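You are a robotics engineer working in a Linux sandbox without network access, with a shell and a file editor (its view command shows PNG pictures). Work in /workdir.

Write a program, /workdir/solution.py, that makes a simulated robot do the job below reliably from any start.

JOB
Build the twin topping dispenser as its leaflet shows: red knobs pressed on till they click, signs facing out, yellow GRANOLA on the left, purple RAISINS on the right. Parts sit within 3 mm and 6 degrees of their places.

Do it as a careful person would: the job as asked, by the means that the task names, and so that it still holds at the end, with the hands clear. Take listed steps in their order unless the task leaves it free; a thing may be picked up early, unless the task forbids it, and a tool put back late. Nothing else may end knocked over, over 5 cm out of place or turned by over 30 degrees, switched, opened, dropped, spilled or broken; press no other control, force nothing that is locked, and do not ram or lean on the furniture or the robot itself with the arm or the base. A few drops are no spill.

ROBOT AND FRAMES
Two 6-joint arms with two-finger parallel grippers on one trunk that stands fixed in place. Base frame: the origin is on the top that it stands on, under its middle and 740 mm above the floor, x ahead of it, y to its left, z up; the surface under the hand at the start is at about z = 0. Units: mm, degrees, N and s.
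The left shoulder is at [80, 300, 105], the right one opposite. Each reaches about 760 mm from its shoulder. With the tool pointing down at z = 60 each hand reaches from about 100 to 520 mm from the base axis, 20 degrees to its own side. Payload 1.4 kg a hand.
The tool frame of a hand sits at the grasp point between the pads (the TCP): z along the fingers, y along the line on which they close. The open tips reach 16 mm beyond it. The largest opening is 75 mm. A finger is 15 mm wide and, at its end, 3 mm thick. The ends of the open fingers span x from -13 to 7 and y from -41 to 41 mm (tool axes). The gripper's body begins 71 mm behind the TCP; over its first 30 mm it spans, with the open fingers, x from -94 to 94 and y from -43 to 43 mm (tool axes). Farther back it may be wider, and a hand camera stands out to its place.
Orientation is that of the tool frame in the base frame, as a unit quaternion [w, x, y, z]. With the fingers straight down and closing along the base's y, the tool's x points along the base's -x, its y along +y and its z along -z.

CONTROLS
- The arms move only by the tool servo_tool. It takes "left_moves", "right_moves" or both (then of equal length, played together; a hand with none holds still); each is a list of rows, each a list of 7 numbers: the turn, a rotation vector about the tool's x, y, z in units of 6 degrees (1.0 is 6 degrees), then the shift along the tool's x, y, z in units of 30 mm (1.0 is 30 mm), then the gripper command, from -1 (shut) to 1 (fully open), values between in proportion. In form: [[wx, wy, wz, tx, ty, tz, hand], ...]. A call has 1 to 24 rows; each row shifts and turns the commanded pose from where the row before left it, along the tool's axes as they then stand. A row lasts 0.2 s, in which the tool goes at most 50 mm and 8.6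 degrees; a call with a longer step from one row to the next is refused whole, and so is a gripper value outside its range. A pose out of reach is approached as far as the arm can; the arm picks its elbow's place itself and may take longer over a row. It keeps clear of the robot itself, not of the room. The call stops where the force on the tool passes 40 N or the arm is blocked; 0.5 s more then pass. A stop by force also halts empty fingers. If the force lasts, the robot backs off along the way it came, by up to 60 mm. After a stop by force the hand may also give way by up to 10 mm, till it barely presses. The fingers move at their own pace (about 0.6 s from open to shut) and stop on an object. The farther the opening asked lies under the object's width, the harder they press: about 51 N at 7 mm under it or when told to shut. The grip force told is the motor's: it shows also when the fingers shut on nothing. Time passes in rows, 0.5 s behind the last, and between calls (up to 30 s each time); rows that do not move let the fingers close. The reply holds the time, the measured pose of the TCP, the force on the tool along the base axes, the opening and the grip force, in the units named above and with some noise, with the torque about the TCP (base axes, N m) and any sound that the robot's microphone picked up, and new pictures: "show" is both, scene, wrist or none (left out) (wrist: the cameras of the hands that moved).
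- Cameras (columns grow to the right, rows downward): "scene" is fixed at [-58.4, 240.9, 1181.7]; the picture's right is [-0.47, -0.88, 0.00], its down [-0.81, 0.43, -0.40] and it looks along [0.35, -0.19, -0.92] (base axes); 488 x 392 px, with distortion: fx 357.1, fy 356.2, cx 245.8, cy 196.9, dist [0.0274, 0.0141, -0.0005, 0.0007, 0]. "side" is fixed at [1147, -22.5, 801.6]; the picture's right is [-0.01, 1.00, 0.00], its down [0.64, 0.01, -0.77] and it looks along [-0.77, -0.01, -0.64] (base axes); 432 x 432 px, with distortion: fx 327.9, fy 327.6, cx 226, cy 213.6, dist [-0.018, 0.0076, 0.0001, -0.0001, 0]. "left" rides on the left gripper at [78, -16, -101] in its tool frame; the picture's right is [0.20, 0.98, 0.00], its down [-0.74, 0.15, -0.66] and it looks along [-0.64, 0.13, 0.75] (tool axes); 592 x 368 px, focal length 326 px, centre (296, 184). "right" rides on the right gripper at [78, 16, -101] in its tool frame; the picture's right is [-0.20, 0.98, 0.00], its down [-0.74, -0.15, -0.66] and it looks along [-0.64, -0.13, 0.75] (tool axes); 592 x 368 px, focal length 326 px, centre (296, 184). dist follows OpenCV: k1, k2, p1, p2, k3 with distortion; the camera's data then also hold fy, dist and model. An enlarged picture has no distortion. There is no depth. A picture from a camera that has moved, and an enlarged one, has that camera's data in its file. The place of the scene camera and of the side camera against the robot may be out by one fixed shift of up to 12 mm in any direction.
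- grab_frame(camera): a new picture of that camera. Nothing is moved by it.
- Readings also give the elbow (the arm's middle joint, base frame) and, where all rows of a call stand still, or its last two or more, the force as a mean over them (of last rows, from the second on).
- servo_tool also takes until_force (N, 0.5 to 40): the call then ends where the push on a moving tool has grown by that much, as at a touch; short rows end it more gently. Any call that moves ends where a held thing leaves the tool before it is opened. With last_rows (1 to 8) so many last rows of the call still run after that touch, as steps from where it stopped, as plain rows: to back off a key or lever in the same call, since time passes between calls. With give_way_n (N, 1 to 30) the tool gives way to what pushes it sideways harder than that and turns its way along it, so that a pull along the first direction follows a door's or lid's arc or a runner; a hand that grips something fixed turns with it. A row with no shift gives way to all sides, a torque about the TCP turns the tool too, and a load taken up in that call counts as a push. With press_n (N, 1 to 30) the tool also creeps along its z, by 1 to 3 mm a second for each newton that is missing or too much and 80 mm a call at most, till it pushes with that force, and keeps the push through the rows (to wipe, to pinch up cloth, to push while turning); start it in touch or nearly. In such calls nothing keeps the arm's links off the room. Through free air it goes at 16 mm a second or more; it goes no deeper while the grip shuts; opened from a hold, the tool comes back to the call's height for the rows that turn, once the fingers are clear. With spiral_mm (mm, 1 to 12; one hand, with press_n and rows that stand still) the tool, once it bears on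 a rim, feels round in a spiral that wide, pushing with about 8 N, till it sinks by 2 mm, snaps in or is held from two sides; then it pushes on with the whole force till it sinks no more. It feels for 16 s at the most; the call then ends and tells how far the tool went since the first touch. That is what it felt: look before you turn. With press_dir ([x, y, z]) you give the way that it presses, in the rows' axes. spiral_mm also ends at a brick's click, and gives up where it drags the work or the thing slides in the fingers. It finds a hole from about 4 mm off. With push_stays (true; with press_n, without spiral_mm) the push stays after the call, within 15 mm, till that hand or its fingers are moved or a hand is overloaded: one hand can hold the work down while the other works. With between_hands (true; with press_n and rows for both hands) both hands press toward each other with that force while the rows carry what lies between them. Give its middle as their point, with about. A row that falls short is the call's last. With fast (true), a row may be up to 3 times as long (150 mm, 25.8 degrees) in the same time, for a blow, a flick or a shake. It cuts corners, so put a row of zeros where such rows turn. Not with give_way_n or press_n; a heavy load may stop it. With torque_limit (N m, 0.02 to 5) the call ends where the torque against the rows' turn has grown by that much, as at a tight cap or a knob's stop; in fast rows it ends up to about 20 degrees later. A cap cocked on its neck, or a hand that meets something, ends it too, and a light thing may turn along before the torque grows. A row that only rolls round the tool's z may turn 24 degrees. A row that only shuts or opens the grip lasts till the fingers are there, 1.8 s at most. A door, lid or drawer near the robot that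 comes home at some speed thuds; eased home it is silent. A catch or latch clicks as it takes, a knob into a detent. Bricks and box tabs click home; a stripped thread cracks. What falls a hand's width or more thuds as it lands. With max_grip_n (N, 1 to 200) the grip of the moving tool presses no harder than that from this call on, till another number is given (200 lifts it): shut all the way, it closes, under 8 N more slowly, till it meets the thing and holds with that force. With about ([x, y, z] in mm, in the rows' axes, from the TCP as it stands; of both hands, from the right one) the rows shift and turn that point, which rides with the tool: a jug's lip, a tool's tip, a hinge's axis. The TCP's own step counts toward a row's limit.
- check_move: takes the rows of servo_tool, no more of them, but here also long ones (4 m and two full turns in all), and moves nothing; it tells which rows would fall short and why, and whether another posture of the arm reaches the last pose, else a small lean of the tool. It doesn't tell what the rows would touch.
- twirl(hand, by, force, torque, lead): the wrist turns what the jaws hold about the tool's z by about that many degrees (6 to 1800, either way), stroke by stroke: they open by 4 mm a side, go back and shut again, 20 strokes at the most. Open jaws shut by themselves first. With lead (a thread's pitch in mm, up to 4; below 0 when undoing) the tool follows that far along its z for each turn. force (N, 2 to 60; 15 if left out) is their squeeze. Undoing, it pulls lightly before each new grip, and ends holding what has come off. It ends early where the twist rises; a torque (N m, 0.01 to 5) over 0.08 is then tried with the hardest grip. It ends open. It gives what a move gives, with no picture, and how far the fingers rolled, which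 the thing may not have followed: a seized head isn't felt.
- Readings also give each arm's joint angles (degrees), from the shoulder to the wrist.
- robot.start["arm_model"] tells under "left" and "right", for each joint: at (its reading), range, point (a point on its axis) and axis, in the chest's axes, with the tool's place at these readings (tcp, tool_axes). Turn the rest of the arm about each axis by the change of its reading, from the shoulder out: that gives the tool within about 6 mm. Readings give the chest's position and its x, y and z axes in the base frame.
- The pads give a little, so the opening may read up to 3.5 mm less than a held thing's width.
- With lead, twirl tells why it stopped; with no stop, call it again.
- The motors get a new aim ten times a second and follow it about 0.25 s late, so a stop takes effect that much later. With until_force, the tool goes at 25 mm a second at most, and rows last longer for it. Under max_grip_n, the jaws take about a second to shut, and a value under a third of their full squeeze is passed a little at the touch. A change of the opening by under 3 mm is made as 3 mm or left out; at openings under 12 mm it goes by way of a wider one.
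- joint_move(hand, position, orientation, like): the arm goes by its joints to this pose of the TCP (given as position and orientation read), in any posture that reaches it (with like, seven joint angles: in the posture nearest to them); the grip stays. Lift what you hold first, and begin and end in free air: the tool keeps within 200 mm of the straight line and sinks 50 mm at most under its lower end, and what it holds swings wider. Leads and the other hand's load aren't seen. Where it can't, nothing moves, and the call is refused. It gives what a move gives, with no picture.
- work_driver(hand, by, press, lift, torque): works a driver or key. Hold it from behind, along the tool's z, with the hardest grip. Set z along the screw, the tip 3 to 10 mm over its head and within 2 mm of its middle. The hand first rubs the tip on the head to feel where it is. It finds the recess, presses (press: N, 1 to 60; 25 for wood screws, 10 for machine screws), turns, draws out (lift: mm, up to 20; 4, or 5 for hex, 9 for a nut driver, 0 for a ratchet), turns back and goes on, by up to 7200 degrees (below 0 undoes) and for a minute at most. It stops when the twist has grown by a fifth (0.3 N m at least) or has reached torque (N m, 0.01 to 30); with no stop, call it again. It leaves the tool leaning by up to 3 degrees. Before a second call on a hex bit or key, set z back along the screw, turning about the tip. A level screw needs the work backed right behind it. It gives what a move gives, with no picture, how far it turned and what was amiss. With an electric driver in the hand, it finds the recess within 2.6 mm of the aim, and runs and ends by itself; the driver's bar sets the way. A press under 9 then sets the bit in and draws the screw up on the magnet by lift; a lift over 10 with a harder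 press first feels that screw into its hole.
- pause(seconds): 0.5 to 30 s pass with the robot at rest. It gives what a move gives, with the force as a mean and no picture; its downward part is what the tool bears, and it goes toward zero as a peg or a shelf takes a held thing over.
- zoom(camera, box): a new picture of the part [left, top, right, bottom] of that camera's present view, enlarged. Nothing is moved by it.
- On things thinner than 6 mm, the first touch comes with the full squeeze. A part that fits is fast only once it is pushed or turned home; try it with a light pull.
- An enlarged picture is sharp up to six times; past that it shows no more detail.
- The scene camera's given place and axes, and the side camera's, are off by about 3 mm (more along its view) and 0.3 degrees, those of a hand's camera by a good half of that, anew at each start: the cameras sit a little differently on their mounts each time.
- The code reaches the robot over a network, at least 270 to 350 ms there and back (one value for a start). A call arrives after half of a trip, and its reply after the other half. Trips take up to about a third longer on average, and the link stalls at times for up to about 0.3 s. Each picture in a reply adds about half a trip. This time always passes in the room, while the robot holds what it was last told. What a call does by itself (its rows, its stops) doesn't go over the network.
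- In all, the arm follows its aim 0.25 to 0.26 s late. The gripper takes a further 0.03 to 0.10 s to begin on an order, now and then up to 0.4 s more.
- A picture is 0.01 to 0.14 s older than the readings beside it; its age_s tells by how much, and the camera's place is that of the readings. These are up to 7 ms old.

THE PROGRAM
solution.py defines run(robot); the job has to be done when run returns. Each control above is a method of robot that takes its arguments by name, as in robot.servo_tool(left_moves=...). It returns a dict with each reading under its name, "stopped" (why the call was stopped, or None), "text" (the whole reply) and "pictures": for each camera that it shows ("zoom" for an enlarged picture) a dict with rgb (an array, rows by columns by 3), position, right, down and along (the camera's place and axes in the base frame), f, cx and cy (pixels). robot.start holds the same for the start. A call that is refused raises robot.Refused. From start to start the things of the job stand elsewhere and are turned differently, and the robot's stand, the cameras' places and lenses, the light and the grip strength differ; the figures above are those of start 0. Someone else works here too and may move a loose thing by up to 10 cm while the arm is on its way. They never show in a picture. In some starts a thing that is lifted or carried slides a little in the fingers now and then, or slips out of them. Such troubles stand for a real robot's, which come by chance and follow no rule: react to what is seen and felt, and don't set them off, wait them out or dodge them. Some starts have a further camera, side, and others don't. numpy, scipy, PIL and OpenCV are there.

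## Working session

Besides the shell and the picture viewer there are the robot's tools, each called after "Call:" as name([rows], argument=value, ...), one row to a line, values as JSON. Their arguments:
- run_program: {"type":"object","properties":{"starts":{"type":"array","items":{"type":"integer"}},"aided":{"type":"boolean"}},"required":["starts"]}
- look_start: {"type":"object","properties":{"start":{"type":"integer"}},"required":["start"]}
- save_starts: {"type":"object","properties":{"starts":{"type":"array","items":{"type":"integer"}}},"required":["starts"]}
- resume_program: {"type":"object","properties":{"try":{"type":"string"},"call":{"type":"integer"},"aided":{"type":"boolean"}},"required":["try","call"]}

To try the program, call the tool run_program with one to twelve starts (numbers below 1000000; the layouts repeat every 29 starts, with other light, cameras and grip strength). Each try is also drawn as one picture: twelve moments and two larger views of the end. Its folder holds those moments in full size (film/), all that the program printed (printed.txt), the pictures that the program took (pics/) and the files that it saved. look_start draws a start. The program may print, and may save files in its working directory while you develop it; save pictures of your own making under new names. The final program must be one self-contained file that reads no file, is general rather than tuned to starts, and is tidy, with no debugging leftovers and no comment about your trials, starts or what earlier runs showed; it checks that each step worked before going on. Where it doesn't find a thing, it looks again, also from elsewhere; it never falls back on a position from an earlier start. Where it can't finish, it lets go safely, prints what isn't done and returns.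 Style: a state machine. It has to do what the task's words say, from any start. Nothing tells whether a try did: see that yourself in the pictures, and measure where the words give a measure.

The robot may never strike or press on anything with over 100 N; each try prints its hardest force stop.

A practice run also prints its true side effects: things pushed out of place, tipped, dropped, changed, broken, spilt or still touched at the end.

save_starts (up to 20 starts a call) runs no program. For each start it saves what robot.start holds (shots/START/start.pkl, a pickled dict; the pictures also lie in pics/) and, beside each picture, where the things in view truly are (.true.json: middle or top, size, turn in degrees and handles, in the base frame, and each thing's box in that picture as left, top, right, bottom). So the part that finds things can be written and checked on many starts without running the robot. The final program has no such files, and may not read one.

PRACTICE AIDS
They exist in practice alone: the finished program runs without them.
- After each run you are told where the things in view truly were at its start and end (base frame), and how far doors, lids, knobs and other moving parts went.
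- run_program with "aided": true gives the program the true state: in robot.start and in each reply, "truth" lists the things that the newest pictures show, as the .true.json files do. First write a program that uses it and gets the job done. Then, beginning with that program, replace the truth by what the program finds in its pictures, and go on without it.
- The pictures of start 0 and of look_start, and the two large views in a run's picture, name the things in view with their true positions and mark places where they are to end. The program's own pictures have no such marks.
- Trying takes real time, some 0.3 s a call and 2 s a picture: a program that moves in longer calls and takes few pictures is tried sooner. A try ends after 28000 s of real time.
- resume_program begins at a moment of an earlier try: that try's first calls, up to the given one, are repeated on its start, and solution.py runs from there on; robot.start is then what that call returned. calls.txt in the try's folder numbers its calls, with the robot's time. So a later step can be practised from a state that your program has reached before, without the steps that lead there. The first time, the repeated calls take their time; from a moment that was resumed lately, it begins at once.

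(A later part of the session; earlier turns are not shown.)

```bash
cd /workdir; cat src/d_vision.py src/e_arm.py
```

```text
# ---------------------------------------------------------------- poses and how well they are known


class Node:
    """A frame that rides on a parent. The basis spans the ways in which its pose may be wrong."""

    def __init__(self, local, parent=None, shape=None, basis=np.eye(6)):
        self.local, self.parent, self.shape, self.basis = local.copy(), parent, shape, basis

    @property
    def pose(self):
        return self.local if self.parent is None else self.parent.pose @ self.local

    @pose.setter
    def pose(self, T):
        self.local = T.copy() if self.parent is None else inv(self.parent.pose) @ T

    def chain(self):
        return [self] if self.parent is None else self.parent.chain() + [self]


class Belief:
    """The joint covariance of all nodes whose pose is in doubt."""

    def __init__(self):
        self.slots, self.covariance = {}, np.zeros((0, 0))

    def doubt(self, node, spread, keep=0.0, about=None):
        """Keep a share of the node's doubt and add more, given in its own frame or in the frame about."""
        added = np.diag(np.square(spread))
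        if about is not None:
            T = inv(node.pose) @ about
            change = np.kron(np.eye(2), T[:3, :3])
            change[3:, :3] = cross(T[:3, 3], np.radians(T[:3, :3].T)).T
            added = change @ added @ change.T
        if node not in self.slots:
            self.slots[node] = len(self.covariance) + np.arange(len(added))
            self.covariance = np.pad(self.covariance, (0, len(added)))
        own = self.slots[node]
        self.covariance[own] *= keep
        self.covariance[:, own] *= keep
        self.covariance[np.ix_(own, own)] += added


# ---------------------------------------------------------------- pictures

HUES = {"green": (118, 22), "yellow": (78, 12), "orange": (52, 13), "red": (27, 13), "purple": (-58, 25)}
TABLE_CORE = np.mgrid[60:540:12, -540:540:12, 0:1].reshape(3, -1).T


def camera_pose(picture):
    return axes_pose(picture["position"], picture["right"], picture["down"], picture["along"])


def ramp(x, low, high):
    return np.clip((x - low) / (high - low), 0, 1)


class View:
    """An undistorted picture, the node of its camera, and balls (x, y, z, r) that block its sight."""

    def __init__(self, picture, camera, balls=np.zeros((0, 4))):
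        self.f, self.centre = picture["f"], np.array([picture["cx"], picture["cy"]]) - 0.5
        self.rgb, self.camera, self.cache = np.ascontiguousarray(picture["rgb"]), camera, {}
        self.size = np.array(self.rgb.shape[1::-1])
        self.sight = np.full(self.rgb.shape[:2], 9999, np.uint16)
        pixels, depth = self.project(balls[:, :3])
        for k in np.argsort(-depth):
            if depth[k] > 1.5 * balls[k, 3] and np.abs(pixels[k]).max() < 1e4:
                radius = int(1.1 * self.f * balls[k, 3] / depth[k]) + 2
                cv2.circle(self.sight, tuple(pixels[k].astype(int).tolist()), radius, int(depth[k]), -1)
        u, v = self.project(TABLE_CORE[self.shows(TABLE_CORE)])[0].astype(int).T
        self.grey = np.percentile(self.rgb[v, u] if len(u) > 50 else self.rgb[::5, ::5].reshape(-1, 3), 60, axis=0) + 1

    def project(self, points):
        c = apply(inv(self.camera.pose), points)
        return self.centre + self.f * c[..., :2] / np.maximum(c[..., 2:], 1.0), c[..., 2]

    def shows(self, points):
        """Which points lie in the picture and clear of the balls."""
        pixels, depth = self.project(points)
        inside = np.all((pixels > 3) & (pixels < self.size - 4), axis=-1) & (depth > 15)
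        u, v = np.where(inside[..., None], pixels, 0).astype(int).T
        return inside & (depth < self.sight[v, u])

    def levels(self):
        """The picture in units in which equal contrasts are about equally large."""
        if "levels" not in self.cache:
            self.cache["levels"] = cv2.GaussianBlur(100 * np.log(self.rgb.astype(np.float32) + 40), (0, 0), 0.6)
        return self.cache["levels"]

    def grain(self):
        """The slope across an edge that noise alone makes."""
        if "grain" not in self.cache:
            strips = cv2.blur(self.levels(), (1, 7))[::7]
            slope = np.sqrt(((strips[:, 2:] - strips[:, :-2]) ** 2).mean(2)) / 2
            self.cache["grain"] = max(float(np.percentile(slope, 35)), 0.1)
        return self.cache["grain"]

    def edge_maps(self, blur):
        """For eight edge directions, how clearly such an edge lies at each pixel, in hundredths."""
        if blur not in self.cache:
            a = b = 0
            for channel in cv2.split(self.levels()):
                channel = cv2.GaussianBlur(channel, (0, 0), 0.9)
                gx, gy = cv2.Sobel(channel, -1, 1, 0, scale=0.072), cv2.Sobel(channel, -1, 0, 1, scale=0.072)
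                a, b = a + gx * gx - gy * gy, b + 2 * gx * gy
            strength = np.hypot(a, b) + 1e-6
            noise = max(float(np.median(strength[::4, ::4])), 0.01)
            level = 100 * strength / (strength + 14 * noise + 0.5 * cv2.blur(strength, (7, 7)))
            maps = np.zeros((8,) + level.shape, np.int8)
            for k, (c, s) in enumerate(turns(Z, 8)[:, :2, 0].tolist()):
                m = cv2.dilate(level * (np.maximum(a * c + b * s, 0) / strength) ** 2, np.ones((blur, blur), np.uint8))
                m = cv2.GaussianBlur(m, (0, 0), 0.5 * blur)
                maps[k] = m - 0.6 * cv2.blur(m, (10 * blur + 1, 10 * blur + 1))
            self.cache[blur] = maps
        return self.cache[blur]

    def likeness(self, colours, tint):
        """How much colours look like a tint, from 0 to 1, beside the grey of the table."""
        r, g, b = np.moveaxis(colours.astype(np.float32) / self.grey.astype(np.float32), -1, 0)
        u, v = (r - g) / (r + g + b + 0.25), (0.5 * (r + g) - b) / (r + g + b + 0.25)
        chroma, bright = np.hypot(u, v), (r + g + b) / 3
        if tint in HUES:
            hue, width = HUES[tint]
            return ramp(chroma, 0.04, 0.11) * np.exp(-0.5 * (wrap(np.degrees(np.arctan2(v, u)) - hue) / width) ** 2)
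        if tint == "clear":
            return ramp(-u - v, 0, 0.04) * ramp(bright, 0.5, 0.75) * ramp(chroma, 0.16, 0.1)
        return ramp(chroma, 0.12, 0.06) * (ramp(bright, 0.95, 0.7) if tint == "dark" else ramp(bright, 0.9, 1.2))

    def tint_of(self, node, others):
        """How much the node's place in the picture has the node's colour."""
        points = apply(node.pose, node.shape.inner)
        points = points[unhidden(self, points, [o for o in others if o is not node])]
        u, v = self.project(points)[0].round().astype(int).T
        return float(self.likeness(self.rgb[v, u], node.shape.tint).sum() / max(len(u), 4))


def unhidden(view, points, nodes):
    """Indices of the points that the view shows and that none of the nodes hides."""
    index, eye = np.flatnonzero(view.shows(points)), view.camera.pose[:3, 3]
    for node in nodes:
        if len(index):
            U = inv(node.pose)
            index = index[~node.shape.hides(apply(U, eye), apply(U, points[index]))]
    return index


def facing_edges(view, node, gap):
    """Indices of the node's edge points that face the view, about gap pixels apart."""
    shape = node.shape
    rays = shape.points - apply(inv(node.pose), view.camera.pose[:3, 3])
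    distance = np.linalg.norm(rays, axis=1)
    index = np.flatnonzero(shape.rank < EDGE_STEP * view.f / (distance * gap))
    rays = rays[index] / distance[index, None]
    face1, face2 = (rays * shape.n1[index]).sum(1), (rays * shape.n2[index]).sum(1)
    crease = (np.minimum(face1, face2) < 0) | shape.clear[index] | shape.hollow[index]
    across = np.linalg.norm(cross(rays, shape.run[index]), axis=1)
    dense = shape.rank[index] < EDGE_STEP * view.f * across / (distance[index] * gap)
    return index[np.where(shape.smooth[index], face1 * face2 < 0, crease) & dense & (across > 0.35)]


def visible_edges(view, node, others, gap):
    index = facing_edges(view, node, gap)
    points = apply(node.pose, node.shape.points[index] + 0.3 * node.shape.out[index])
    return index[unhidden(view, points, [node] + [o for o in others if o is not node])]


def edge_geometry(view, node, index):
    """World points, their pixels, the edges' normals in the picture and the pixels' rate per mm."""
    T, C = node.pose, view.camera.pose
    points = apply(T, node.shape.points[index])
    c = (points - C[:3, 3]) @ C[:3, :3]
    c[:, 2] = np.maximum(c[:, 2], 1.0)
    ray = c[:, :2] / c[:, 2:]
    run = node.shape.run[index] @ T[:3, :3].T @ C[:3, :3]
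    tangent = unit(run[:, :2] - ray * run[:, 2:])
    normal = np.c_[-tangent[:, 1], tangent[:, 0]]
    rate = np.c_[normal, -(normal * ray).sum(1)] * (view.f / c[:, 2:])
    return points, view.centre + view.f * ray, normal, rate @ C[:3, :3].T


def direction_bins(normal):
    return np.round(np.arctan2(normal[:, 1], normal[:, 0]) * 8 / np.pi).astype(int) % 8


def edge_peaks(view, pixels, normal, reach):
    """The three clearest edges across each model edge: their offsets and how sure they are."""
    steps = np.arange(-reach - 2, reach + 3, dtype=np.float32)
    taps = np.array([-3, -1.5, 0, 1.5, 3], np.float32)
    n = normal.astype(np.float32)[:, None, None, :]
    grid = pixels.astype(np.float32)[:, None, None, :] + n * steps[:, None, None] \
        + n[..., ::-1] * np.float32([1, -1]) * taps[:, None]
    image = cv2.remap(view.levels(), grid.reshape(len(pixels), -1, 2), None, cv2.INTER_LINEAR,
                      borderMode=cv2.BORDER_REPLICATE)
    profile = image.reshape(len(pixels), len(steps), len(taps), 3).mean(2)
    slope = np.sqrt(((profile[:, 2:] - profile[:, :-2]) ** 2).mean(2)) / 2
    before, here, after = slope[:, :-2], slope[:, 1:-1], slope[:, 2:]
    height = np.where((here > before) & (here >= after), here, 0)
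    best = np.argsort(-height, axis=1)[:, :3]
    before, here, after, height = (np.take_along_axis(a, best, 1) for a in (before, here, after, height))
    offset = steps[2:-2][best] + np.clip(0.5 * (after - before) / np.maximum(2 * here - before - after, 1e-6), -1, 1)
    sure = height ** 2 / (height ** 2 + (4.5 * view.grain()) ** 2 + (0.25 * height[:, :1]) ** 2)
    return offset, sure ** 2


# ---------------------------------------------------------------- fitting shapes to pictures


class Fit:
    """Moves all doubtful nodes within their doubt till the things' edges meet those in the views."""

    def __init__(self, belief, views, things, hiders):
        self.belief, self.views, self.things, self.hiders = belief, views, things, hiders
        chains = [n for end in things + [v.camera for v in views] for n in end.chain()]
        self.free = [n for n in dict.fromkeys(chains) if n in belief.slots]
        self.slots = np.concatenate([belief.slots[n] for n in self.free])
        ends = np.cumsum([n.basis.shape[1] for n in self.free])
        self.columns = {n: slice(end - n.basis.shape[1], end) for n, end in zip(self.free, ends)}
        self.origin = [n.local for n in self.free]
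        self.covariance = belief.covariance[np.ix_(self.slots, self.slots)]
        self.prior = self.hessian = np.linalg.inv(self.covariance)
        self.error, self.rough = np.zeros(len(self.slots)), self.covariance
        self.support, self.seen = {}, {}

    def move_to(self, error):
        self.error = error
        for node, origin in zip(self.free, self.origin):
            node.local = origin @ untwist(node.basis @ error[self.columns[node]])

    def jacobian(self, view, node, points, rate):
        motion = np.zeros((6, len(self.slots)))
        for sign, end in ((1, node), (-1, view.camera)):
            T = np.eye(4)
            for link in end.chain():
                T = T @ link.local
                if link in self.columns:
                    spin, slide = np.radians(T[:3, :3] @ link.basis[:3]), T[:3, :3] @ link.basis[3:]
                    motion[:, self.columns[link]] += sign * np.vstack([spin, slide + cross(T[:3, 3], spin.T).T])
        return np.hstack([cross(points, rate), rate]) @ motion

    def template(self, view, pairs):
        parts = [edge_geometry(view, node, index) for node, index in pairs]
        rows = [self.jacobian(view, node, part[0], part[3]) for (node, _), part in zip(pairs, parts)]
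        return np.concatenate([p[1] for p in parts]), np.concatenate([p[2] for p in parts]), np.concatenate(rows)

    def align(self, view, things):
        """Find the things roughly, by sliding their edges over the view in likely attitudes."""
        pairs = [(t, visible_edges(view, t, self.hiders, 8)) for t in things]
        total = sum(len(index) for _, index in pairs)
        if total < 12:
            return
        pairs = [(t, index[::1 + total // 130]) for t, index in pairs]
        pixels, normal, J = self.template(view, pairs)
        sliding = np.linalg.solve(normal.T @ normal + 0.01 * np.eye(2), normal.T @ J)
        bending = J - normal @ sliding
        slide_spread = sliding @ self.rough @ sliding.T + 4 * np.eye(2)
        gain = self.rough @ sliding.T @ np.linalg.inv(slide_spread)
        root = np.linalg.cholesky(self.rough - gain @ sliding @ self.rough + 1e-9 * np.eye(len(J.T)))
        _, sizes, modes = np.linalg.svd(bending @ root / np.sqrt(len(J)), full_matrices=False)
        reach = int(min(3 * np.sqrt(np.linalg.eigvalsh(slide_spread)[-1]), 120))
        if reach < 9 and sizes[0] < 2:
            return
        counts = np.minimum((sizes[:3] / 1.6).astype(int), (4, 2, 1))
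        steps = np.arange(-reach, reach + 1, 2)
        shifts = np.stack(np.meshgrid(steps, steps), -1)
        unlikely = 0.004 * (shifts @ np.linalg.inv(slide_spread) * shifts).sum(-1)
        maps = np.pad(view.edge_maps(3), ((0, 0), (reach, reach), (reach, reach)))
        start, best = self.error, (-np.inf, self.error)
        for amounts in itertools.product(*(np.arange(-c, c + 1) * 2.4 / (c + 0.5) for c in counts)):
            error = start + root @ modes[:3].T @ amounts
            self.move_to(error)
            pixels = np.concatenate([view.project(apply(t.pose, t.shape.points[index]))[0] for t, index in pairs])
            pixels = np.clip(pixels.round().astype(int), 0, view.size - 1)
            score = np.zeros(unlikely.shape, np.int16)
            for (u, v), k in zip(pixels.tolist(), direction_bins(normal).tolist()):
                score += maps[k, v:v + 2 * reach + 1:2, u:u + 2 * reach + 1:2]
            score = score / (100 * len(pixels)) - unlikely - 0.004 * np.square(amounts).sum()
            if score.max() > best[0]:
                best = score.max(), error + gain @ shifts.reshape(-1, 2)[score.argmax()]
        self.move_to(best[1])
        self.rough = np.linalg.inv(np.linalg.inv(self.rough) + J.T @ J / len(J))

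    def refine(self, reaches=(8, 4, 3)):
        """Sets, for each thing, how many of its edge points are seen and what share of them is met."""
        pairs, met = [], np.zeros(0)
        for stage, reach in enumerate(reaches):
            if stage == 0 or reaches[stage - 1] > 4:
                pairs = [(v, t, visible_edges(v, t, self.hiders, 7)) for v in self.views for t in self.things]
                pairs = [pair for pair in pairs if len(pair[2]) > 2]
            if not pairs:
                break
            parts = []
            for view, thing, index in pairs:
                points, pixels, normal, rate = edge_geometry(view, thing, index)
                slack = np.hypot(0.45, 0.12 * np.linalg.norm(rate, axis=1))
                crowd = np.full(len(index), 1 / (2 + len(index) / 40))
                parts.append((self.jacobian(view, thing, points, rate), *edge_peaks(view, pixels, normal, reach),
                              slack, crowd))
            J, offset, sure, slack, crowd = (np.concatenate(c) for c in zip(*parts))
            step = np.zeros(len(self.error))
            for width in np.geomspace(0.5 * reach, 0.12 * reach, 6):
                spread = np.hypot(width, slack)
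                like = sure * np.exp(-0.5 * ((offset - (J @ step)[:, None]) / spread[:, None]) ** 2)
                share = like / (0.12 + like.sum(1, keepdims=True))
                weight = share.sum(1) * crowd / spread ** 2
                aim = (share * offset).sum(1) / np.maximum(share.sum(1), 1e-9)
                self.hessian = self.prior + J.T @ (J * weight[:, None])
                step = np.linalg.solve(self.hessian, J.T @ (weight * aim) - self.prior @ self.error)
            self.move_to(self.error + step)
            met = (sure * np.exp(-0.5 * ((offset - (J @ step)[:, None]) / (slack[:, None] + 0.35)) ** 2)).max(1)
        owners = np.array([self.things.index(t) for _, t, index in pairs for _ in index], int)
        for k, thing in enumerate(self.things):
            self.seen[thing] = int((owners == k).sum())
            self.support[thing] = float(met[owners == k].sum() / max(self.seen[thing], 1)) if pairs else 0.0
        return self

    def evidence(self, thing):
        """How many more of the thing's edge points are met than would be by chance."""
        return self.seen[thing] * (self.support[thing] - 0.22)

    def undo(self):
        self.move_to(np.zeros(len(self.error)))

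    def accept(self):
        """Hand what was learnt on to all other nodes in the belief."""
        belief = self.belief
        gain = belief.covariance[:, self.slots] @ self.prior
        change = gain @ self.error
        covariance = belief.covariance - gain @ (self.covariance - np.linalg.inv(self.hessian)) @ gain.T
        belief.covariance = (covariance + covariance.T) / 2
        for node, slots in belief.slots.items():
            if node not in self.columns:
                node.local = node.local @ untwist(node.basis @ change[slots])


# ---------------------------------------------------------------- the arms

LOW = np.array([-148.0, -88.0, 22.0, -89.0, -84.0, -119.0])
HIGH = np.array([148.0, 118.0, 175.0, 89.0, 84.0, 119.0])
LINKS = np.array([[0, 0, 0], [20, 0, 0], [0, 0, 264], [245, 0, 60], [74, 0, 0], [0, 0, 0]], float)
JOINT_AXES = (2, 1, 1, 1, 2, 0)
TOOL = shift(166.3, 0, -44) @ turn(Y, 90)
WIDEST, NARROWEST = 75.0, 14.0
BASE_DOUBT = (0.5, 0.6, 0.1, 10, 6, 2.5)
JOINT_DOUBT = (0.8, 0.6, 0.6, 2.8, 2.3, 3.5)
MOUNT_DOUBT = (0.2, 0.2, 0.2, 1.2, 1.2, 1.2)
FRICTION = np.array([0.13, 0.24, 0.3, 0.3, 0.18, 0.16])
STIFFNESS = 1000 * np.array([80, 80, 80, 10, 10, 10])
WOBBLE = np.array([0.25, 0.25, 0.25, 1.0, 1.0, 1.0])


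def link_steps(q):
    """Each link's pose in the link before it, for joint angles of any leading shape."""
    a = np.radians(np.asarray(q, float) - (0, 0, 90, 0, 0, 0))
    step = np.zeros(a.shape + (4, 4))
    step[..., :3, 3], step[..., 3, 3] = LINKS, 1
    for k, axis in enumerate(JOINT_AXES):
        i, j = (axis + 1) % 3, (axis + 2) % 3
        step[..., k, axis, axis] = 1
        step[..., k, i, i] = step[..., k, j, j] = np.cos(a[..., k])
        step[..., k, j, i], step[..., k, i, j] = np.sin(a[..., k]), -np.sin(a[..., k])
    return step


def frames(base, q, tool=TOOL):
    """Poses of the six links and the tool."""
    chain = list(itertools.accumulate(np.moveaxis(link_steps(q), -3, 0), np.matmul, initial=base))[1:]
    return np.stack(chain + [chain[-1] @ tool], -3)


def inverse(T):
    """Joint angles for tool poses seen from the shoulder; NaN where the arm is too short."""
    x, y, z = T[..., :3, 0], T[..., :3, 1], T[..., :3, 2]
    wrist = T[..., :3, 3] - TOOL[0, 3] * z + TOOL[2, 3] * x
    heading = np.arctan2(wrist[..., 1], wrist[..., 0])
    c, s = np.cos(heading), np.sin(heading)
    swing = np.arcsin(np.clip(c * z[..., 1] - s * z[..., 0], -1, 1))
    pitch = np.arctan2(-z[..., 2], c * z[..., 0] + s * z[..., 1])
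    pitch = np.where(pitch < -np.pi / 2, pitch + 2 * np.pi, pitch)
    up = np.stack([np.sin(pitch) * c, np.sin(pitch) * s, np.cos(pitch)], -1)
    roll = np.arctan2((y * up).sum(-1), -(x * up).sum(-1))
    u = np.hypot(wrist[..., 0], wrist[..., 1]) - LINKS[1, 0] - LINKS[4, 0] * np.cos(pitch)
    v = wrist[..., 2] + LINKS[4, 0] * np.sin(pitch)
    upper, fore, span = LINKS[2, 2], norm(LINKS[3]), np.hypot(u, v)
    cosine = (upper ** 2 + span ** 2 - fore ** 2) / (2 * upper * span)
    lean = np.arctan2(u, v) - np.arccos(np.where(np.abs(cosine) <= 1, cosine, np.nan))
    slope = np.arctan2(upper * np.cos(lean) - v, u - upper * np.sin(lean)) + np.arctan2(LINKS[3, 2], LINKS[3, 0])
    return np.degrees(np.stack([heading, lean, slope - lean + np.pi / 2, pitch - slope, swing, roll], -1))


def leeway(q):
    """Degrees to the nearest joint limit or to a wrist over the first axis; negative if out of reach."""
    lean, slope, pitch = np.moveaxis(np.radians(np.cumsum(q[..., 1:4], -1) - (0, 90, 90)), -1, 0)
    out = LINKS[1, 0] + LINKS[2, 2] * np.sin(lean) + LINKS[3, 0] * np.cos(slope) + LINKS[3, 2] * np.sin(slope) \
        + LINKS[4, 0] * np.cos(pitch)
    return np.nan_to_num(np.minimum(np.minimum(q - LOW, HIGH - q).min(-1), (out - 90) / 4), nan=-99.0)


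def row_of_balls(first, last, radius, count):
    return np.c_[np.linspace(first, last, count), np.full(count, radius)]


def finger_balls():
    """Balls (x, y, z, r) that fill the finger on the side of +y when the gripper is shut."""
    rows = ((14, -8, 2, 3), (9, -14, 2.5, 3), (3, -22, 3.3, 3), (-4, -30, 4.2, 3), (-12, -37, 5.3, 3),
            (-22, -45, 6.6, 3), (-34, -57, 8.3, 4), (-48, -76, 10, 4), (-63, -97, 12, 5))
    return np.vstack([row_of_balls((x + r, r, z), (7 - r, r, z), r, count) for z, x, r, count in rows])


def body_balls(camera):
    rails = [row_of_balls((-85, y, -75), (-4, y, -75), 17, 4) for y in (-29, 0, 29)]
    head = camera + (5, 0, -7)
    return np.vstack(rails + [row_of_balls((-44, 0, -105), (-44, 0, -165), 35, 3), [(-82, 0, -98, 20), (*head, 21)],
                              row_of_balls((-8, 5, -117), head - (22, 0, 0), 9, 5)])


FINGER_BALLS = finger_balls()
LINK_BALLS = {1: row_of_balls((0, 0, 0), (0, 0, 264), (50, 44, 40, 39, 40, 45, 50), 7),
              2: row_of_balls((35, 0, 55), (245, 0, 60), (48, 43, 39, 39, 43, 46), 6),
              3: np.vstack([row_of_balls((74, 0, 35), (74, 0, 72), 44, 2), [(30, 0, 45, 48)]])}
LINK_COUNT = sum(len(balls) for balls in LINK_BALLS.values())
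MAST = np.vstack([[(0, 0, 10, 58)], row_of_balls((0, 0, 60), (-119, 4, 658), 36, 14), [(-119, 4, 700, 90)]])
PLATES = np.vstack([row_of_balls((60, y - 80, -18), (60, y + 80, -18), 48, 5) for y in (300, -300)])
COLUMNS = np.vstack([row_of_balls((60, y, 40), (60, y, 90), 52, 2) for y in (300, -300)])
FURNITURE = np.vstack([MAST, PLATES, COLUMNS])
KEEP_OUT = np.vstack([MAST, PLATES + (0, 0, 0, 4), COLUMNS + (0, 0, 0, 14)])


class Arm:
    """One arm: what it reads, what it was last told, and where its hand truly is."""

    def __init__(self, name, belief, start, finger):
        self.name, self.belief = name, belief
        self.shoulder = shift(60, 300 * SIDE[name], 105)
        self.base = parent = Node(self.shoulder)
        belief.doubt(self.base, BASE_DOUBT)
        self.links, self.joints = [], []
        for axis, spread in zip(JOINT_AXES, JOINT_DOUBT):
            self.links.append(Node(np.eye(4), parent))
            parent = Node(np.eye(4), self.links[-1], basis=np.eye(6)[:, [axis]])
            self.joints.append(parent)
            belief.doubt(parent, [spread])
        self.hand = Node(TOOL, parent)
        belief.doubt(self.hand, WOBBLE)
        reading = quaternion_pose(start[name + "_position"], start[name + "_orientation"])
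        camera = camera_pose(start["pictures"][name])
        self.picture_bias = camera[:3, 3] - apply(reading, (78, -16 * SIDE[name], -101))
        self.mount = inv(reading) @ moved(camera, -self.picture_bias)
        self.camera = Node(self.mount, self.hand)
        belief.doubt(self.camera, MOUNT_DOUBT)
        self.fingers = [Node(mirror(1, side), self.hand, finger) for side in (1, -1)]
        self.body = body_balls(self.mount[:3, 3])
        self.q, self.load, self.opening, self.trail, self.jolted = np.zeros(6), None, WIDEST, [], False
        self.read(start)
        self.rest()

    def rest(self):
        """Take it that the robot's command for this arm is where the arm is."""
        self.aim, self.goal, self.trim, self.heading = self.reading, self.q, np.zeros(6), np.zeros(6)

    def commands(self, path):
        """Poses that lead the hand through joint readings: friction makes each joint trail in the way it last went."""
        leads = []
        for step in np.diff([self.q, *path], axis=0):
            self.heading = np.clip(self.heading + step / (0.25 * FRICTION), -1, 1)
            leads.append(FRICTION * self.heading)
        return self.trimmed(path + leads)

    def trimmed(self, q):
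        poses = moved(self.reading_at(q), self.trim[3:])
        poses[:, :3, :3] = turn(self.trim[:3])[:3, :3] @ poses[:, :3, :3]
        return poses

    def read(self, reply):
        self.gap, self.force = reply[self.name + "_finger_gap"], np.array(reply[self.name + "_wrist_force"])
        self.stand_at(quaternion_pose(reply[self.name + "_position"], reply[self.name + "_orientation"]))
        for finger, side in zip(self.fingers, (1, -1)):
            finger.local = shift(0, side * self.gap / 2, 0) @ mirror(1, side)

    def read_picture(self, picture):
        self.stand_at(moved(camera_pose(picture), -self.picture_bias) @ inv(self.mount))

    def stand_at(self, reading):
        """Take a new reading of the tool; what the joints' offsets don't explain fades with the way gone."""
        q = inverse(inv(self.shoulder) @ reading)
        q = self.q if np.isnan(q).any() else q
        keep = np.exp(-0.005 - norm(q - self.q) / 40)
        self.q, self.reading = q, reading
        self.hand.local = blend(TOOL, self.hand.local, keep)
        self.belief.doubt(self.hand, WOBBLE * np.sqrt(1 - keep ** 2), keep)
        for link, step in zip(self.links, link_steps(q)):
            link.local = step

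    def lag(self):
        """The turn and shift, along the base axes, that the hand still lacks to its goal."""
        goal = self.reading_at(self.goal)
        return np.r_[rotvec(goal @ inv(self.reading)), goal[:3, 3] - self.reading[:3, 3]]

    def stray(self):
        """How far the load, or else the fingers, are from where the goal has them."""
        points = FINGER_BALLS[:15, :3] if self.load is None else apply(self.load.local, self.load.shape.skin)
        return float(np.linalg.norm(apply(self.reading_at(self.goal), points) - apply(self.reading, points), axis=1).mean())

    def offsets(self):
        return np.array([rotvec(joint.local)[axis] for joint, axis in zip(self.joints, JOINT_AXES)])

    def solve(self, T):
        """The joint readings at which the hand truly has these poses."""
        return inverse(inv(self.base.pose) @ T @ inv(self.hand.local) @ TOOL) - self.offsets()

    def frames(self, q):
        return frames(self.base.pose, q + self.offsets(), self.hand.local)

    def reading_at(self, q):
        return frames(self.shoulder, q)[..., 6, :, :]

    def bend(self, q, point):
        """By how many degrees each joint's command has to lead for each newton that is pushed through a point."""
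        F = self.frames(q)
        axes = np.stack([F[..., k, :3, axis] for k, axis in enumerate(JOINT_AXES)], -2)
        return np.degrees(cross(axes, point[..., None, :] - F[..., :6, :3, 3])) / STIFFNESS[:, None]

    def hand_balls(self, gap):
        """Balls (x, y, z, r) of the hand in its own frame, for openings of any leading shape."""
        finger = FINGER_BALLS + np.multiply.outer(np.asarray(gap) / 2, (0, 1, 0, 0))[..., None, :]
        body = np.broadcast_to(self.body, finger.shape[:-2] + self.body.shape)
        return np.concatenate([finger, finger * (1, -1, 1, 1), body], -2)

    def balls(self, q, gap):
        """Balls of the hand and then of the links, in the base frame."""
        F = self.frames(q)
        parts = [(6, self.hand_balls(gap)), *LINK_BALLS.items()]
        return np.concatenate([carry(F[..., k, :, :], balls) for k, balls in parts], -2)


class Push:
    """An arm that bears on a point. Each soft joint is led by just what the force takes, so the hand keeps its attitude."""

    def __init__(self, arm, point):
        self.arm, self.rest, self.start, self.bend = arm, arm.goal, arm.q, arm.bend(arm.goal, point)
        self.lead = np.nan_to_num(inverse(inv(arm.shoulder) @ arm.aim) - arm.goal)

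    def goal(self, force):
        """The joint readings to aim at, making up for what the arm and the work have yielded."""
        lost = np.linalg.lstsq(self.bend, self.arm.q - self.start, rcond=None)[0]
        lost *= min(0.6 * norm(force) / (norm(lost) + 1e-9), 1)
        return np.clip(self.rest + self.bend @ (force + lost), LOW + 1 - self.lead, HIGH - 1 - self.lead)


def carry(T, balls):
    centres = balls[..., :3] @ np.swapaxes(T[..., :3, :3], -1, -2) + T[..., None, :3, 3]
    return np.concatenate([centres, np.broadcast_to(balls[..., 3:], centres.shape[:-1] + (1,))], -1)
```

```bash
cd /workdir; cat src/f_rig.py src/g_kinds.py
```

```text
# ---------------------------------------------------------------- talking to the robot

TRAVEL, CREEP = 38.0, 9.0
TRIM_LIMIT = np.array([5, 5, 5, 18, 18, 22])


class Setback(Exception):
    """A step didn't work out; the text says why."""


def resample(corners, count):
    """Points at even steps of the index along a chain of corners."""
    corners = np.asarray(corners, float)
    return np.column_stack([np.interp(count, np.arange(len(corners)), column) for column in corners.T])


def paced(arm, corners, pace):
    """Joint readings, one for each row, that follow the corners at up to pace mm a row and ease in and out."""
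    index = np.linspace(0, len(corners) - 1, 24 * len(corners) - 23)
    q = resample(corners, index)
    T = arm.reading_at(q)
    way = np.linalg.norm(np.diff(T[:, :3, 3], axis=0), axis=1)
    angle = np.degrees(np.linalg.norm(np.diff(T[:, :3, :3], axis=0), axis=(1, 2))) / np.sqrt(2)
    effort = np.max([way, 5.0 * angle, 4.0 * np.abs(np.diff(q, axis=0)).max(1)], axis=0) / pace
    effort = np.cumsum(np.r_[0, effort + 1e-6])
    for count in itertools.count(1):
        steps = np.minimum(np.minimum(np.arange(count) + 1, count - np.arange(count)) / 2.5, 1)
        if steps.sum() >= effort[-1]:
            return resample(corners, np.interp(np.cumsum(steps) / steps.sum() * effort[-1], effort, index))


def shadowed(eye, points, balls):
    """Which points have one of the balls between them and the eye."""
    rays = points - eye
    ahead = np.clip((balls[:, :3] - eye) @ rays.T / (rays ** 2).sum(1), 0, 1)
    return (np.linalg.norm(eye + ahead[..., None] * rays - balls[:, None, :3], axis=2) < balls[:, 3:]).any(0)


def split_long_steps(starts, poses):
    """Each arm's poses, with more put in where a step is longer than a row may be, and the index of each."""
    index, filled = [], {arm: [] for arm in poses}
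    for k in range(len(next(iter(poses.values())))):
        steps = {arm: (p[k - 1] if k else starts[arm], p[k]) for arm, p in poses.items()}
        count = int(max(np.max(np.divide(apart(*step), (48, 8.3))) for step in steps.values())) + 1
        index += [k] * count
        for arm, step in steps.items():
            filled[arm] += [blend(*step, (n + 1) / count) for n in range(count)]
    return filled, index


def rows_through(arm, poses):
    steps = [twist(inv(a) @ b) for a, b in itertools.pairwise([arm.aim, *poses])]
    return [[*(s[:3] / 6).tolist(), *(s[3:] / 30).tolist(), 2 * arm.opening / WIDEST - 1] for s in steps]


class Rig:
    """Both arms and all cameras."""

    def __init__(self, robot):
        self.robot, self.belief = robot, Belief()
        finger = finger_shape()
        self.arms = {name: Arm(name, self.belief, robot.start, finger) for name in SIDE}
        self.cameras = {name: arm.camera for name, arm in self.arms.items()}
        self.lenses = {name: (p["f"], np.array([p["cx"], p["cy"]]), np.array(p["rgb"].shape[1::-1]))
                       for name, p in robot.start["pictures"].items()}
        self.snaps = 0
        self.fixed = [name for name in self.lenses if name not in SIDE]
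        for name in self.fixed:
            self.cameras[name] = Node(camera_pose(robot.start["pictures"][name]))
            self.belief.doubt(self.cameras[name], (0.3, 0.3, 0.3, 8, 8, 9))

    def call(self, control, **arguments):
        try:
            reply = getattr(self.robot, control)(**arguments)
        except self.robot.Refused as refusal:
            raise Setback(f"{control} was refused: {refusal}")
        self.snaps += bool(re.search(r"heard.*(snap|click)", reply["text"]))
        for name, arm in self.arms.items():
            if name + "_position" in reply:
                arm.read(reply)
        return reply

    def play(self, paths, **options):
        """Send each arm through its joint readings, one a row. Gives the last reply."""
        count = max(len(path) for path in paths.values())
        paths = {arm: np.asarray(path)[np.minimum(np.arange(count), len(path) - 1)] for arm, path in paths.items()}
        poses, index = split_long_steps({arm: arm.aim for arm in paths}, {arm: arm.commands(q) for arm, q in paths.items()})
        for first in range(0, len(index), 24):
            part = slice(first, first + 24)
            reply = self.call("servo_tool", **{arm.name + "_moves": rows_through(arm, poses[arm][part]) for arm in paths}, **options)
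            for arm, q in paths.items():
                arm.aim, arm.goal = poses[arm][part][-1], q[index[part][-1]]
                arm.trail = [*arm.trail, *q[index[part]]][-60:]
            if reply["stopped"] or "out of reach" in reply["text"]:
                for arm in paths:
                    arm.rest()
                    arm.jolted = True
                raise Setback(f"the move stopped: {reply['stopped'] or 'out of reach'}")
        return reply

    def allows(self, arm, postures):
        """Whether the robot would let the arm go through these postures without meeting its own body."""
        way = resample([arm.goal, lifted(arm.goal, VIA_POSTURES[0], 1), lifted(postures[0], VIA_POSTURES[0], 1), postures[0]],
                       np.linspace(0, 3, 25 - len(postures))[1:])
        rows = rows_through(arm, arm.reading_at(np.vstack([way, postures])))
        text = self.call("check_move", **{arm.name + "_moves": rows})["text"]
        short = re.search(r"fall short: row ([\d, ]+).*body", text)
        return not short or max(map(int, short[1].split(","))) <= len(way)

    def move(self, routes, pace=TRAVEL, slack=14.0, **options):
        """Take each arm from where it is through the corners of its route, to within slack mm."""
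        reply = self.play({arm: paced(arm, [arm.goal, *route], pace) for arm, route in routes.items()}, **options)
        for arm in routes:
            if norm(arm.lag()[3:]) > slack:
                arm.jolted = True
                raise Setback(f"the {arm.name} arm is held back")
        return reply

    def line(self, arm, T, pace=CREEP, **options):
        """Take the hand straight to a pose."""
        start = arm.frames(arm.goal)[6]
        way, angle = apart(start, T)
        q = arm.solve(np.array([blend(start, T, s) for s in np.linspace(0, 1, int(way / 10 + angle / 3) + 2)[1:]]))
        if leeway(q).min() < -1:
            raise Setback(f"the {arm.name} arm doesn't reach")
        return self.move({arm: q}, pace, **options)

    def settle(self, arm, within, tries=3):
        """Trim the command till the hand is within so many mm of its goal."""
        for _ in range(tries):
            if arm.stray() < within:
                break
            arm.trim = np.clip(arm.trim + 0.55 * arm.lag(), -TRIM_LIMIT, TRIM_LIMIT)
            self.play({arm: [arm.goal]})

    def bear(self, push, force):
        """Bring a push to a force, and tell whether the robot lets the command go that far."""
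        arm = push.arm
        path = paced(arm, [arm.goal, push.goal(force)], CREEP)
        rows = rows_through(arm, arm.trimmed(path[-24:]))
        if "fall short: row" in self.call("check_move", **{arm.name + "_moves": rows})["text"]:
            return False
        self.play({arm: path})
        return True

    def relax(self, push):
        self.move({push.arm: [push.rest]}, 2 * CREEP, slack=40)

    def grip(self, arm, opening, **options):
        arm.opening = float(np.clip(opening, 0, WIDEST))
        return self.play({arm: [arm.goal]}, **options)

    def blockers(self, camera):
        """Balls of the robot that stand in a camera's way; its own fingers are modelled as shapes."""
        return np.vstack([FURNITURE] + [arm.balls(arm.q, arm.gap) for arm in self.arms.values() if arm.name != camera])

    def pixels(self, camera, points):
        f, centre, _ = self.lenses[camera]
        c = apply(inv(self.cameras[camera].pose), points)
        return centre + f * c[..., :2] / np.maximum(c[..., 2:], 1.0)

    def sees(self, camera, points):
        """The share of the points that lie in a camera's picture and clear of the robot."""
        pixels, eye = self.pixels(camera, points), self.cameras[camera].pose[:3, 3]
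        inside = np.all((pixels > 0) & (pixels < self.lenses[camera][2]), axis=1)
        return float((inside & ~shadowed(eye, points, self.blockers(camera))).mean())

    def picture(self, camera, box=None):
        if box is None:
            picture = self.call("grab_frame", camera=camera)["pictures"][camera]
        else:
            picture = self.call("zoom", camera=camera, box=[int(b) for b in box])["pictures"]["zoom"]
        if camera in self.arms:
            self.arms[camera].read_picture(picture)
        return picture

    def view(self, camera, points=None):
        """A view of all that a hand's camera sees, or one enlarged on the points; None if they are out of sight."""
        box = None
        if points is not None:
            size = self.lenses[camera][2]
            pixels = np.clip(self.pixels(camera, points), 0, size)
            if np.ptp(pixels, axis=0).min() < 6:
                return None
            span = size * np.clip(((np.ptp(pixels, axis=0) + 8) / size).max(), 1 / 6, 0.98)
            corner = np.clip((pixels.min(0) + pixels.max(0) - span) / 2, 0, size - span)
            box = (*corner, *(corner + span))
        return View(self.picture(camera, box), self.cameras[camera], self.blockers(camera))

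    def panorama(self, camera, points, detail):
        """One view, with detail pixels to the mm, pieced together from enlargements that cover the points."""
        f, centre, size = self.lenses[camera]
        scale = max(detail * self.cameras[camera].pose[2, 3] / f, 1.1)
        pixels = self.pixels(camera, points)
        pixels = pixels[np.all((pixels > 0) & (pixels < size), axis=1)]
        low, high, span = pixels.min(0), pixels.max(0), size / scale
        counts = np.ceil((high - low) / (0.94 * span)).astype(int)
        rgb = np.zeros((*(scale * (high - low)).astype(int)[::-1], 3), np.uint8)
        filled = np.zeros(rgb.shape[:2], bool)
        for tile in sorted(itertools.product(*map(range, counts)), key=lambda tile: norm(tile - (counts - 1) / 2)):
            middle = low + (np.array(tile) + 0.5) * (high - low) / counts
            if np.all(np.abs(pixels - middle) < span / 2, axis=1).any():
                corner = np.clip(middle - span / 2, 0, size - span)
                part = self.picture(camera, (*corner, *(corner + span)))
                k = scale * f / part["f"]
                offset = scale * (centre - low) - 0.5 - k * (np.array([part["cx"], part["cy"]]) - 0.5)
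                piece = cv2.warpAffine(part["rgb"], np.c_[k * np.eye(2), offset], rgb.shape[1::-1], None, cv2.INTER_LINEAR)
                own = cv2.erode(np.uint8(piece.any(2)), np.ones((5, 5))) > 0
                both = own & filled
                gain = np.median((rgb[both] + 1.0) / (piece[both] + 1.0), axis=0) if both.sum() > 200 else 1.0
                rgb[own], filled = np.clip(piece[own] * gain, 0, 255), filled | own
        rgb[~filled] = np.median(rgb[filled][::9], axis=0)
        cx, cy = scale * (centre - low)
        return View({"rgb": rgb, "f": scale * f, "cx": cx, "cy": cy}, self.cameras[camera], self.blockers(camera))


# ---------------------------------------------------------------- how each kind of part is held and put in

PAD = np.array([-2.0, 0.0, 8.0])


def pinch(point, axis, width, cost=0.0, depth=PAD[2]):
    """Holds (tool pose in the part, width, cost) that close along an axis on a point, from all around that axis."""
    axis = unit(axis)
    first = unit(cross(axis, X if abs(axis[2]) > 0.9 else Z))
    frame = axes_pose(point, first, axis, cross(first, axis))
    return [(frame @ flip @ lean @ shift(-PAD[0], 0, -depth), width, cost) for flip in turns(Z, 2) for lean in turns(Y, 40)]


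def pushes(point, lowest):
    """Holds in which the fingertips, a little apart, stand before a point to push it along y."""
    finger = FINGER_BALLS + (0, NARROWEST / 2, 0, 0)
    holds = []
    for lean, side, roll in itertools.product(range(0, 61, 15), range(-40, 41, 20), turns(Z, 8)):
        tool = turn(X, 180 + lean) @ turn(Y, side) @ roll
        x, y, z, r = carry(tool, np.vstack([finger, finger * (1, -1, 1, 1)])).T
        rise = lowest - (z - r).min()
        first = np.argmax(np.where(z + rise - r < 2 * point[2] - lowest, y + r, -np.inf))
        holds.append((moved(tool, (point[0] - x[first], point[1] - 1 - y[first] - r[first], rise)), 0.0, 0.0))
    return holds


def downward(heights, drops=(0,)):
    """Ways straight down, one for each height at which the part may be let go."""
    return [[(0, 0, h) for h in (*heights, drop)] for drop in drops]


SIGNS = ("granola", "raisins")
HALF_TURN = turn(Z, 180)
LOOKALIKES = {"stand": [HALF_TURN], "pan": [HALF_TURN], "housing": [turn(Z, 90)], "wheel": [HALF_TURN],
              "hopper": list(turns(Z, 4)[1:]), "leaflet": [shift(105, 0, 0), shift(-105, 0, 0)]}

PLAY = {"pan": (2.2, 7, 4), "chute": (1.5, 1.5, 5), "housing": (2, 2, 4), "wheel": (1.8, 1.4, 4), "knob": (1.3, 4, 1.3),
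        "hopper": (2, 2, 4), "granola": (1.7, 1.1, 4), "raisins": (1.7, 1.1, 4), "cover": (2.4, 2.4, 4)}
THRUST = np.array([0, 1, -0.55])
FALLS = {"pan": [(182.9, 0)], "chute": [(180, 0), (76.2, 0)], "housing": [(180, 0), (90, 0), (0, 90)], "wheel": [(-58, 0)],
         "knob": [(61, 0), (180, 0)], "hopper": [(180, 0), (-90, 0), (0, 90), (0, -90), (96, 0)],
         "granola": [(90, 0), (-90, 0)], "raisins": [(90, 0), (-90, 0)], "cover": [(151, 0), (180, 0)]}
SPINS = {"chute": Z, "knob": Z, "wheel": Y}


class Kind:
    """Each way lists offsets from the seat: those where the part is lined up, one just inside the base part,
    and the one where it is let go."""

    def __init__(self, name, shape, symmetry=None, holds=(), seat=None, base=None, ways=()):
        self.name, self.shape, self.seat, self.base = name, shape, seat, base
        self.symmetry = np.eye(4)[None] if symmetry is None else symmetry
        self.looks = [np.eye(4)] + LOOKALIKES.get(name, [])
        self.misfits = [shift(d * (-Y if name == "pan" else Z)) for d in (0, 4, 9)]
        self.misfits += [turn(Y, a) for a in (20, 40) if name == "wheel"]
        self.ways = np.array(ways, float)
        rests = [turn(X, a) @ turn(Y, b) for a, b in [(0, 0), *FALLS.get(name, [])]]
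        self.rests = [moved(R, -Z * apply(R, shape.hull)[:, 2].min()) for R in rests]
        self.perches = self.rests[:2 if name == "knob" else 1]
        self.delivered = moved(self.rests[0], 4 * Z * (name in SIGNS))
        twins = {min(map(tuple, (self.symmetry @ hold[0] + 1e-4).round(1).reshape(-1, 16))): hold for hold in holds}
        self.holds = list(twins.values())
        self.play, self.spin = np.array(PLAY.get(name, (1, 1, 1))), SPINS.get(name, np.zeros(3))
        self.lead = shape.skin[shape.skin[:, 2] < 26]

    def period(self, rest):
        """The turn on the table after which the thing looks the same again."""
        return 360 / np.isclose((rest @ self.symmetry @ inv(rest))[:, 2, 2], 1).sum()

    def twin(self, pose, like):
        """Of the poses that look the same as this one, the one nearest to like."""
        twins = pose @ self.symmetry
        best = twins[np.argmax((twins[:, :3, :3] * like[:3, :3]).sum((1, 2)))]
        return best @ turn(self.spin * rotvec(inv(best) @ like))


def make_kinds():
    quarters = turns(Z, 4)[:, :3, :3]
    pan = pinch((0, -65.5, 16), X, 27.2, 0, 10) + pinch((0, 53.2, 13), Y, 2.4, 1, 10) \
        + [h for x in (-38.8, 38.8) for y in (0, -37) for h in pinch((x, y, 14), X, 2.4, 1 - y / 37, 10)] \
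        + [h for x in (-24, 24) for h in pinch((x, -53.2, 13), Y, 2.4, 2, 10)]
    housing = pinch((0, 0, 28), X, 58) + pinch((0, 0, 22), Y, 58, 1) + pinch((27.5, 0, 33), X, 3, 4) \
        + [h for x in (-15, 15) for h in pinch((x, 27.5, 34), Y, 3, 6, 10)]
    wheel = pinch((0, 0, 17), X, 24.6) + pinch((0, 0, 19), Y, 44, 0.5, 10) + pinch((0, -41, 0), X, 10, 1.5)
    hopper = [h for R in quarters for y in (-27, 0, 27) for h in pinch(R @ (46.75, y, 94), R @ X, 2.5, abs(y) / 15)]
    sign = pinch((0, 0, 33), Y, 4, 0.5, 11) + pinch((0, 0, 32), X, 50, 0, 11)
    cover = [h for a in range(0, 90, 18) for h in pinch((0, 0, 23), turn(Z, a)[:3, 0], 23.4, 0, 9)]
    signs = [Kind(name, sign_shape(tint), None, sign, shift(0, -51, 187.4), "hopper", downward((50, 31.5, 23), (15, 18, 21)))
             for name, tint in zip(SIGNS, ("yellow", "purple"))]
    under_shelf = [[(x, y, z), (0, short, z), (0, short, 10), (0, short, drop), (0, end, drop)]
                   for x, y in ((0, -87), (-120, -25), (120, -25)) for z in (18, 40)
                   for short, end, drop in ((-8, 2, 0.5), (-20, -17, 2.5))]
    kinds = [
        Kind("stand", stand_shape()), Kind("rack", rack_shape(), turns(Z, 2)), Kind("leaflet", leaflet_shape()),
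        Kind("pan", pan_shape(), None, pan, shift(0, -18.7, 9), None, under_shelf),
        Kind("chute", chute_shape(), turns(Z, 24), pinch((0, 0, 33), X, 57) + pinch((0, 0, 17), X, 43.4, 2), shift(0, 0, 57.4), None,
             downward((62, 31, 23), (0, 8, 12, 16))),
        Kind("housing", housing_shape(), turns(Z, 2), housing, shift(0, 0, 95.4), None, downward((32, 16, 6), (0, 3))),
        Kind("wheel", wheel_shape(), turns(Y, 6), wheel, shift(0, 0, 127.6), "housing", downward((44, 19.5, 7), (0, 3))),
        Kind("knob", knob_shape(), turns(Z, 24), pinch((0, 0, 22), X, 40.8) + pinch((0, 0, 22), X, 40.8, 0.5, 12),
             shift(0, -38.5, 127.6) @ ALONG_Y, "wheel", [[(0, -y, 0) for y in (32, 18, 9, 4)]]),
        Kind("hopper", hopper_shape(), None, hopper, shift(0, 0, 123.4), "housing", downward((38, 15.5, 5))),
        *signs,
        Kind("cover", cover_shape(), turns(Z, 4), cover, shift(0, 0, 222.4), "hopper", downward((24, 10, 3), (0, 2)))]
    return {kind.name: kind for kind in kinds}


STOCK = {"leaflet": 1, "stand": 1, "pan": 2, "wheel": 2, "knob": 2, "granola": 1, "raisins": 1, "rack": 1, "housing": 2,
         "cover": 2, "chute": 2, "hopper": 2}
STEPS = (("pan", "pan"), ("chute", "chute"), ("housing", "housing"), ("wheel", "wheel"), ("knob", "knob"),
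         ("hopper", "hopper"), SIGNS, ("cover", "cover"))


class Thing(Node):
    """A thing that lies on the table, rides in a hand, or sits at a station of the stand."""

    def __init__(self, kind, pose):
        super().__init__(pose, shape=kind.shape)
        self.kind, self.station, self.relays, self.tumbled, self.unread = kind, None, 0, False, False

    def ride_on(self, parent, pose):
        self.parent = parent
        self.pose = pose

    @property
    def carried(self):
        return self.parent is not None and not isinstance(self.parent, Thing)

    @property
    def middle(self):
        return apply(self.pose, self.shape.middle)
```

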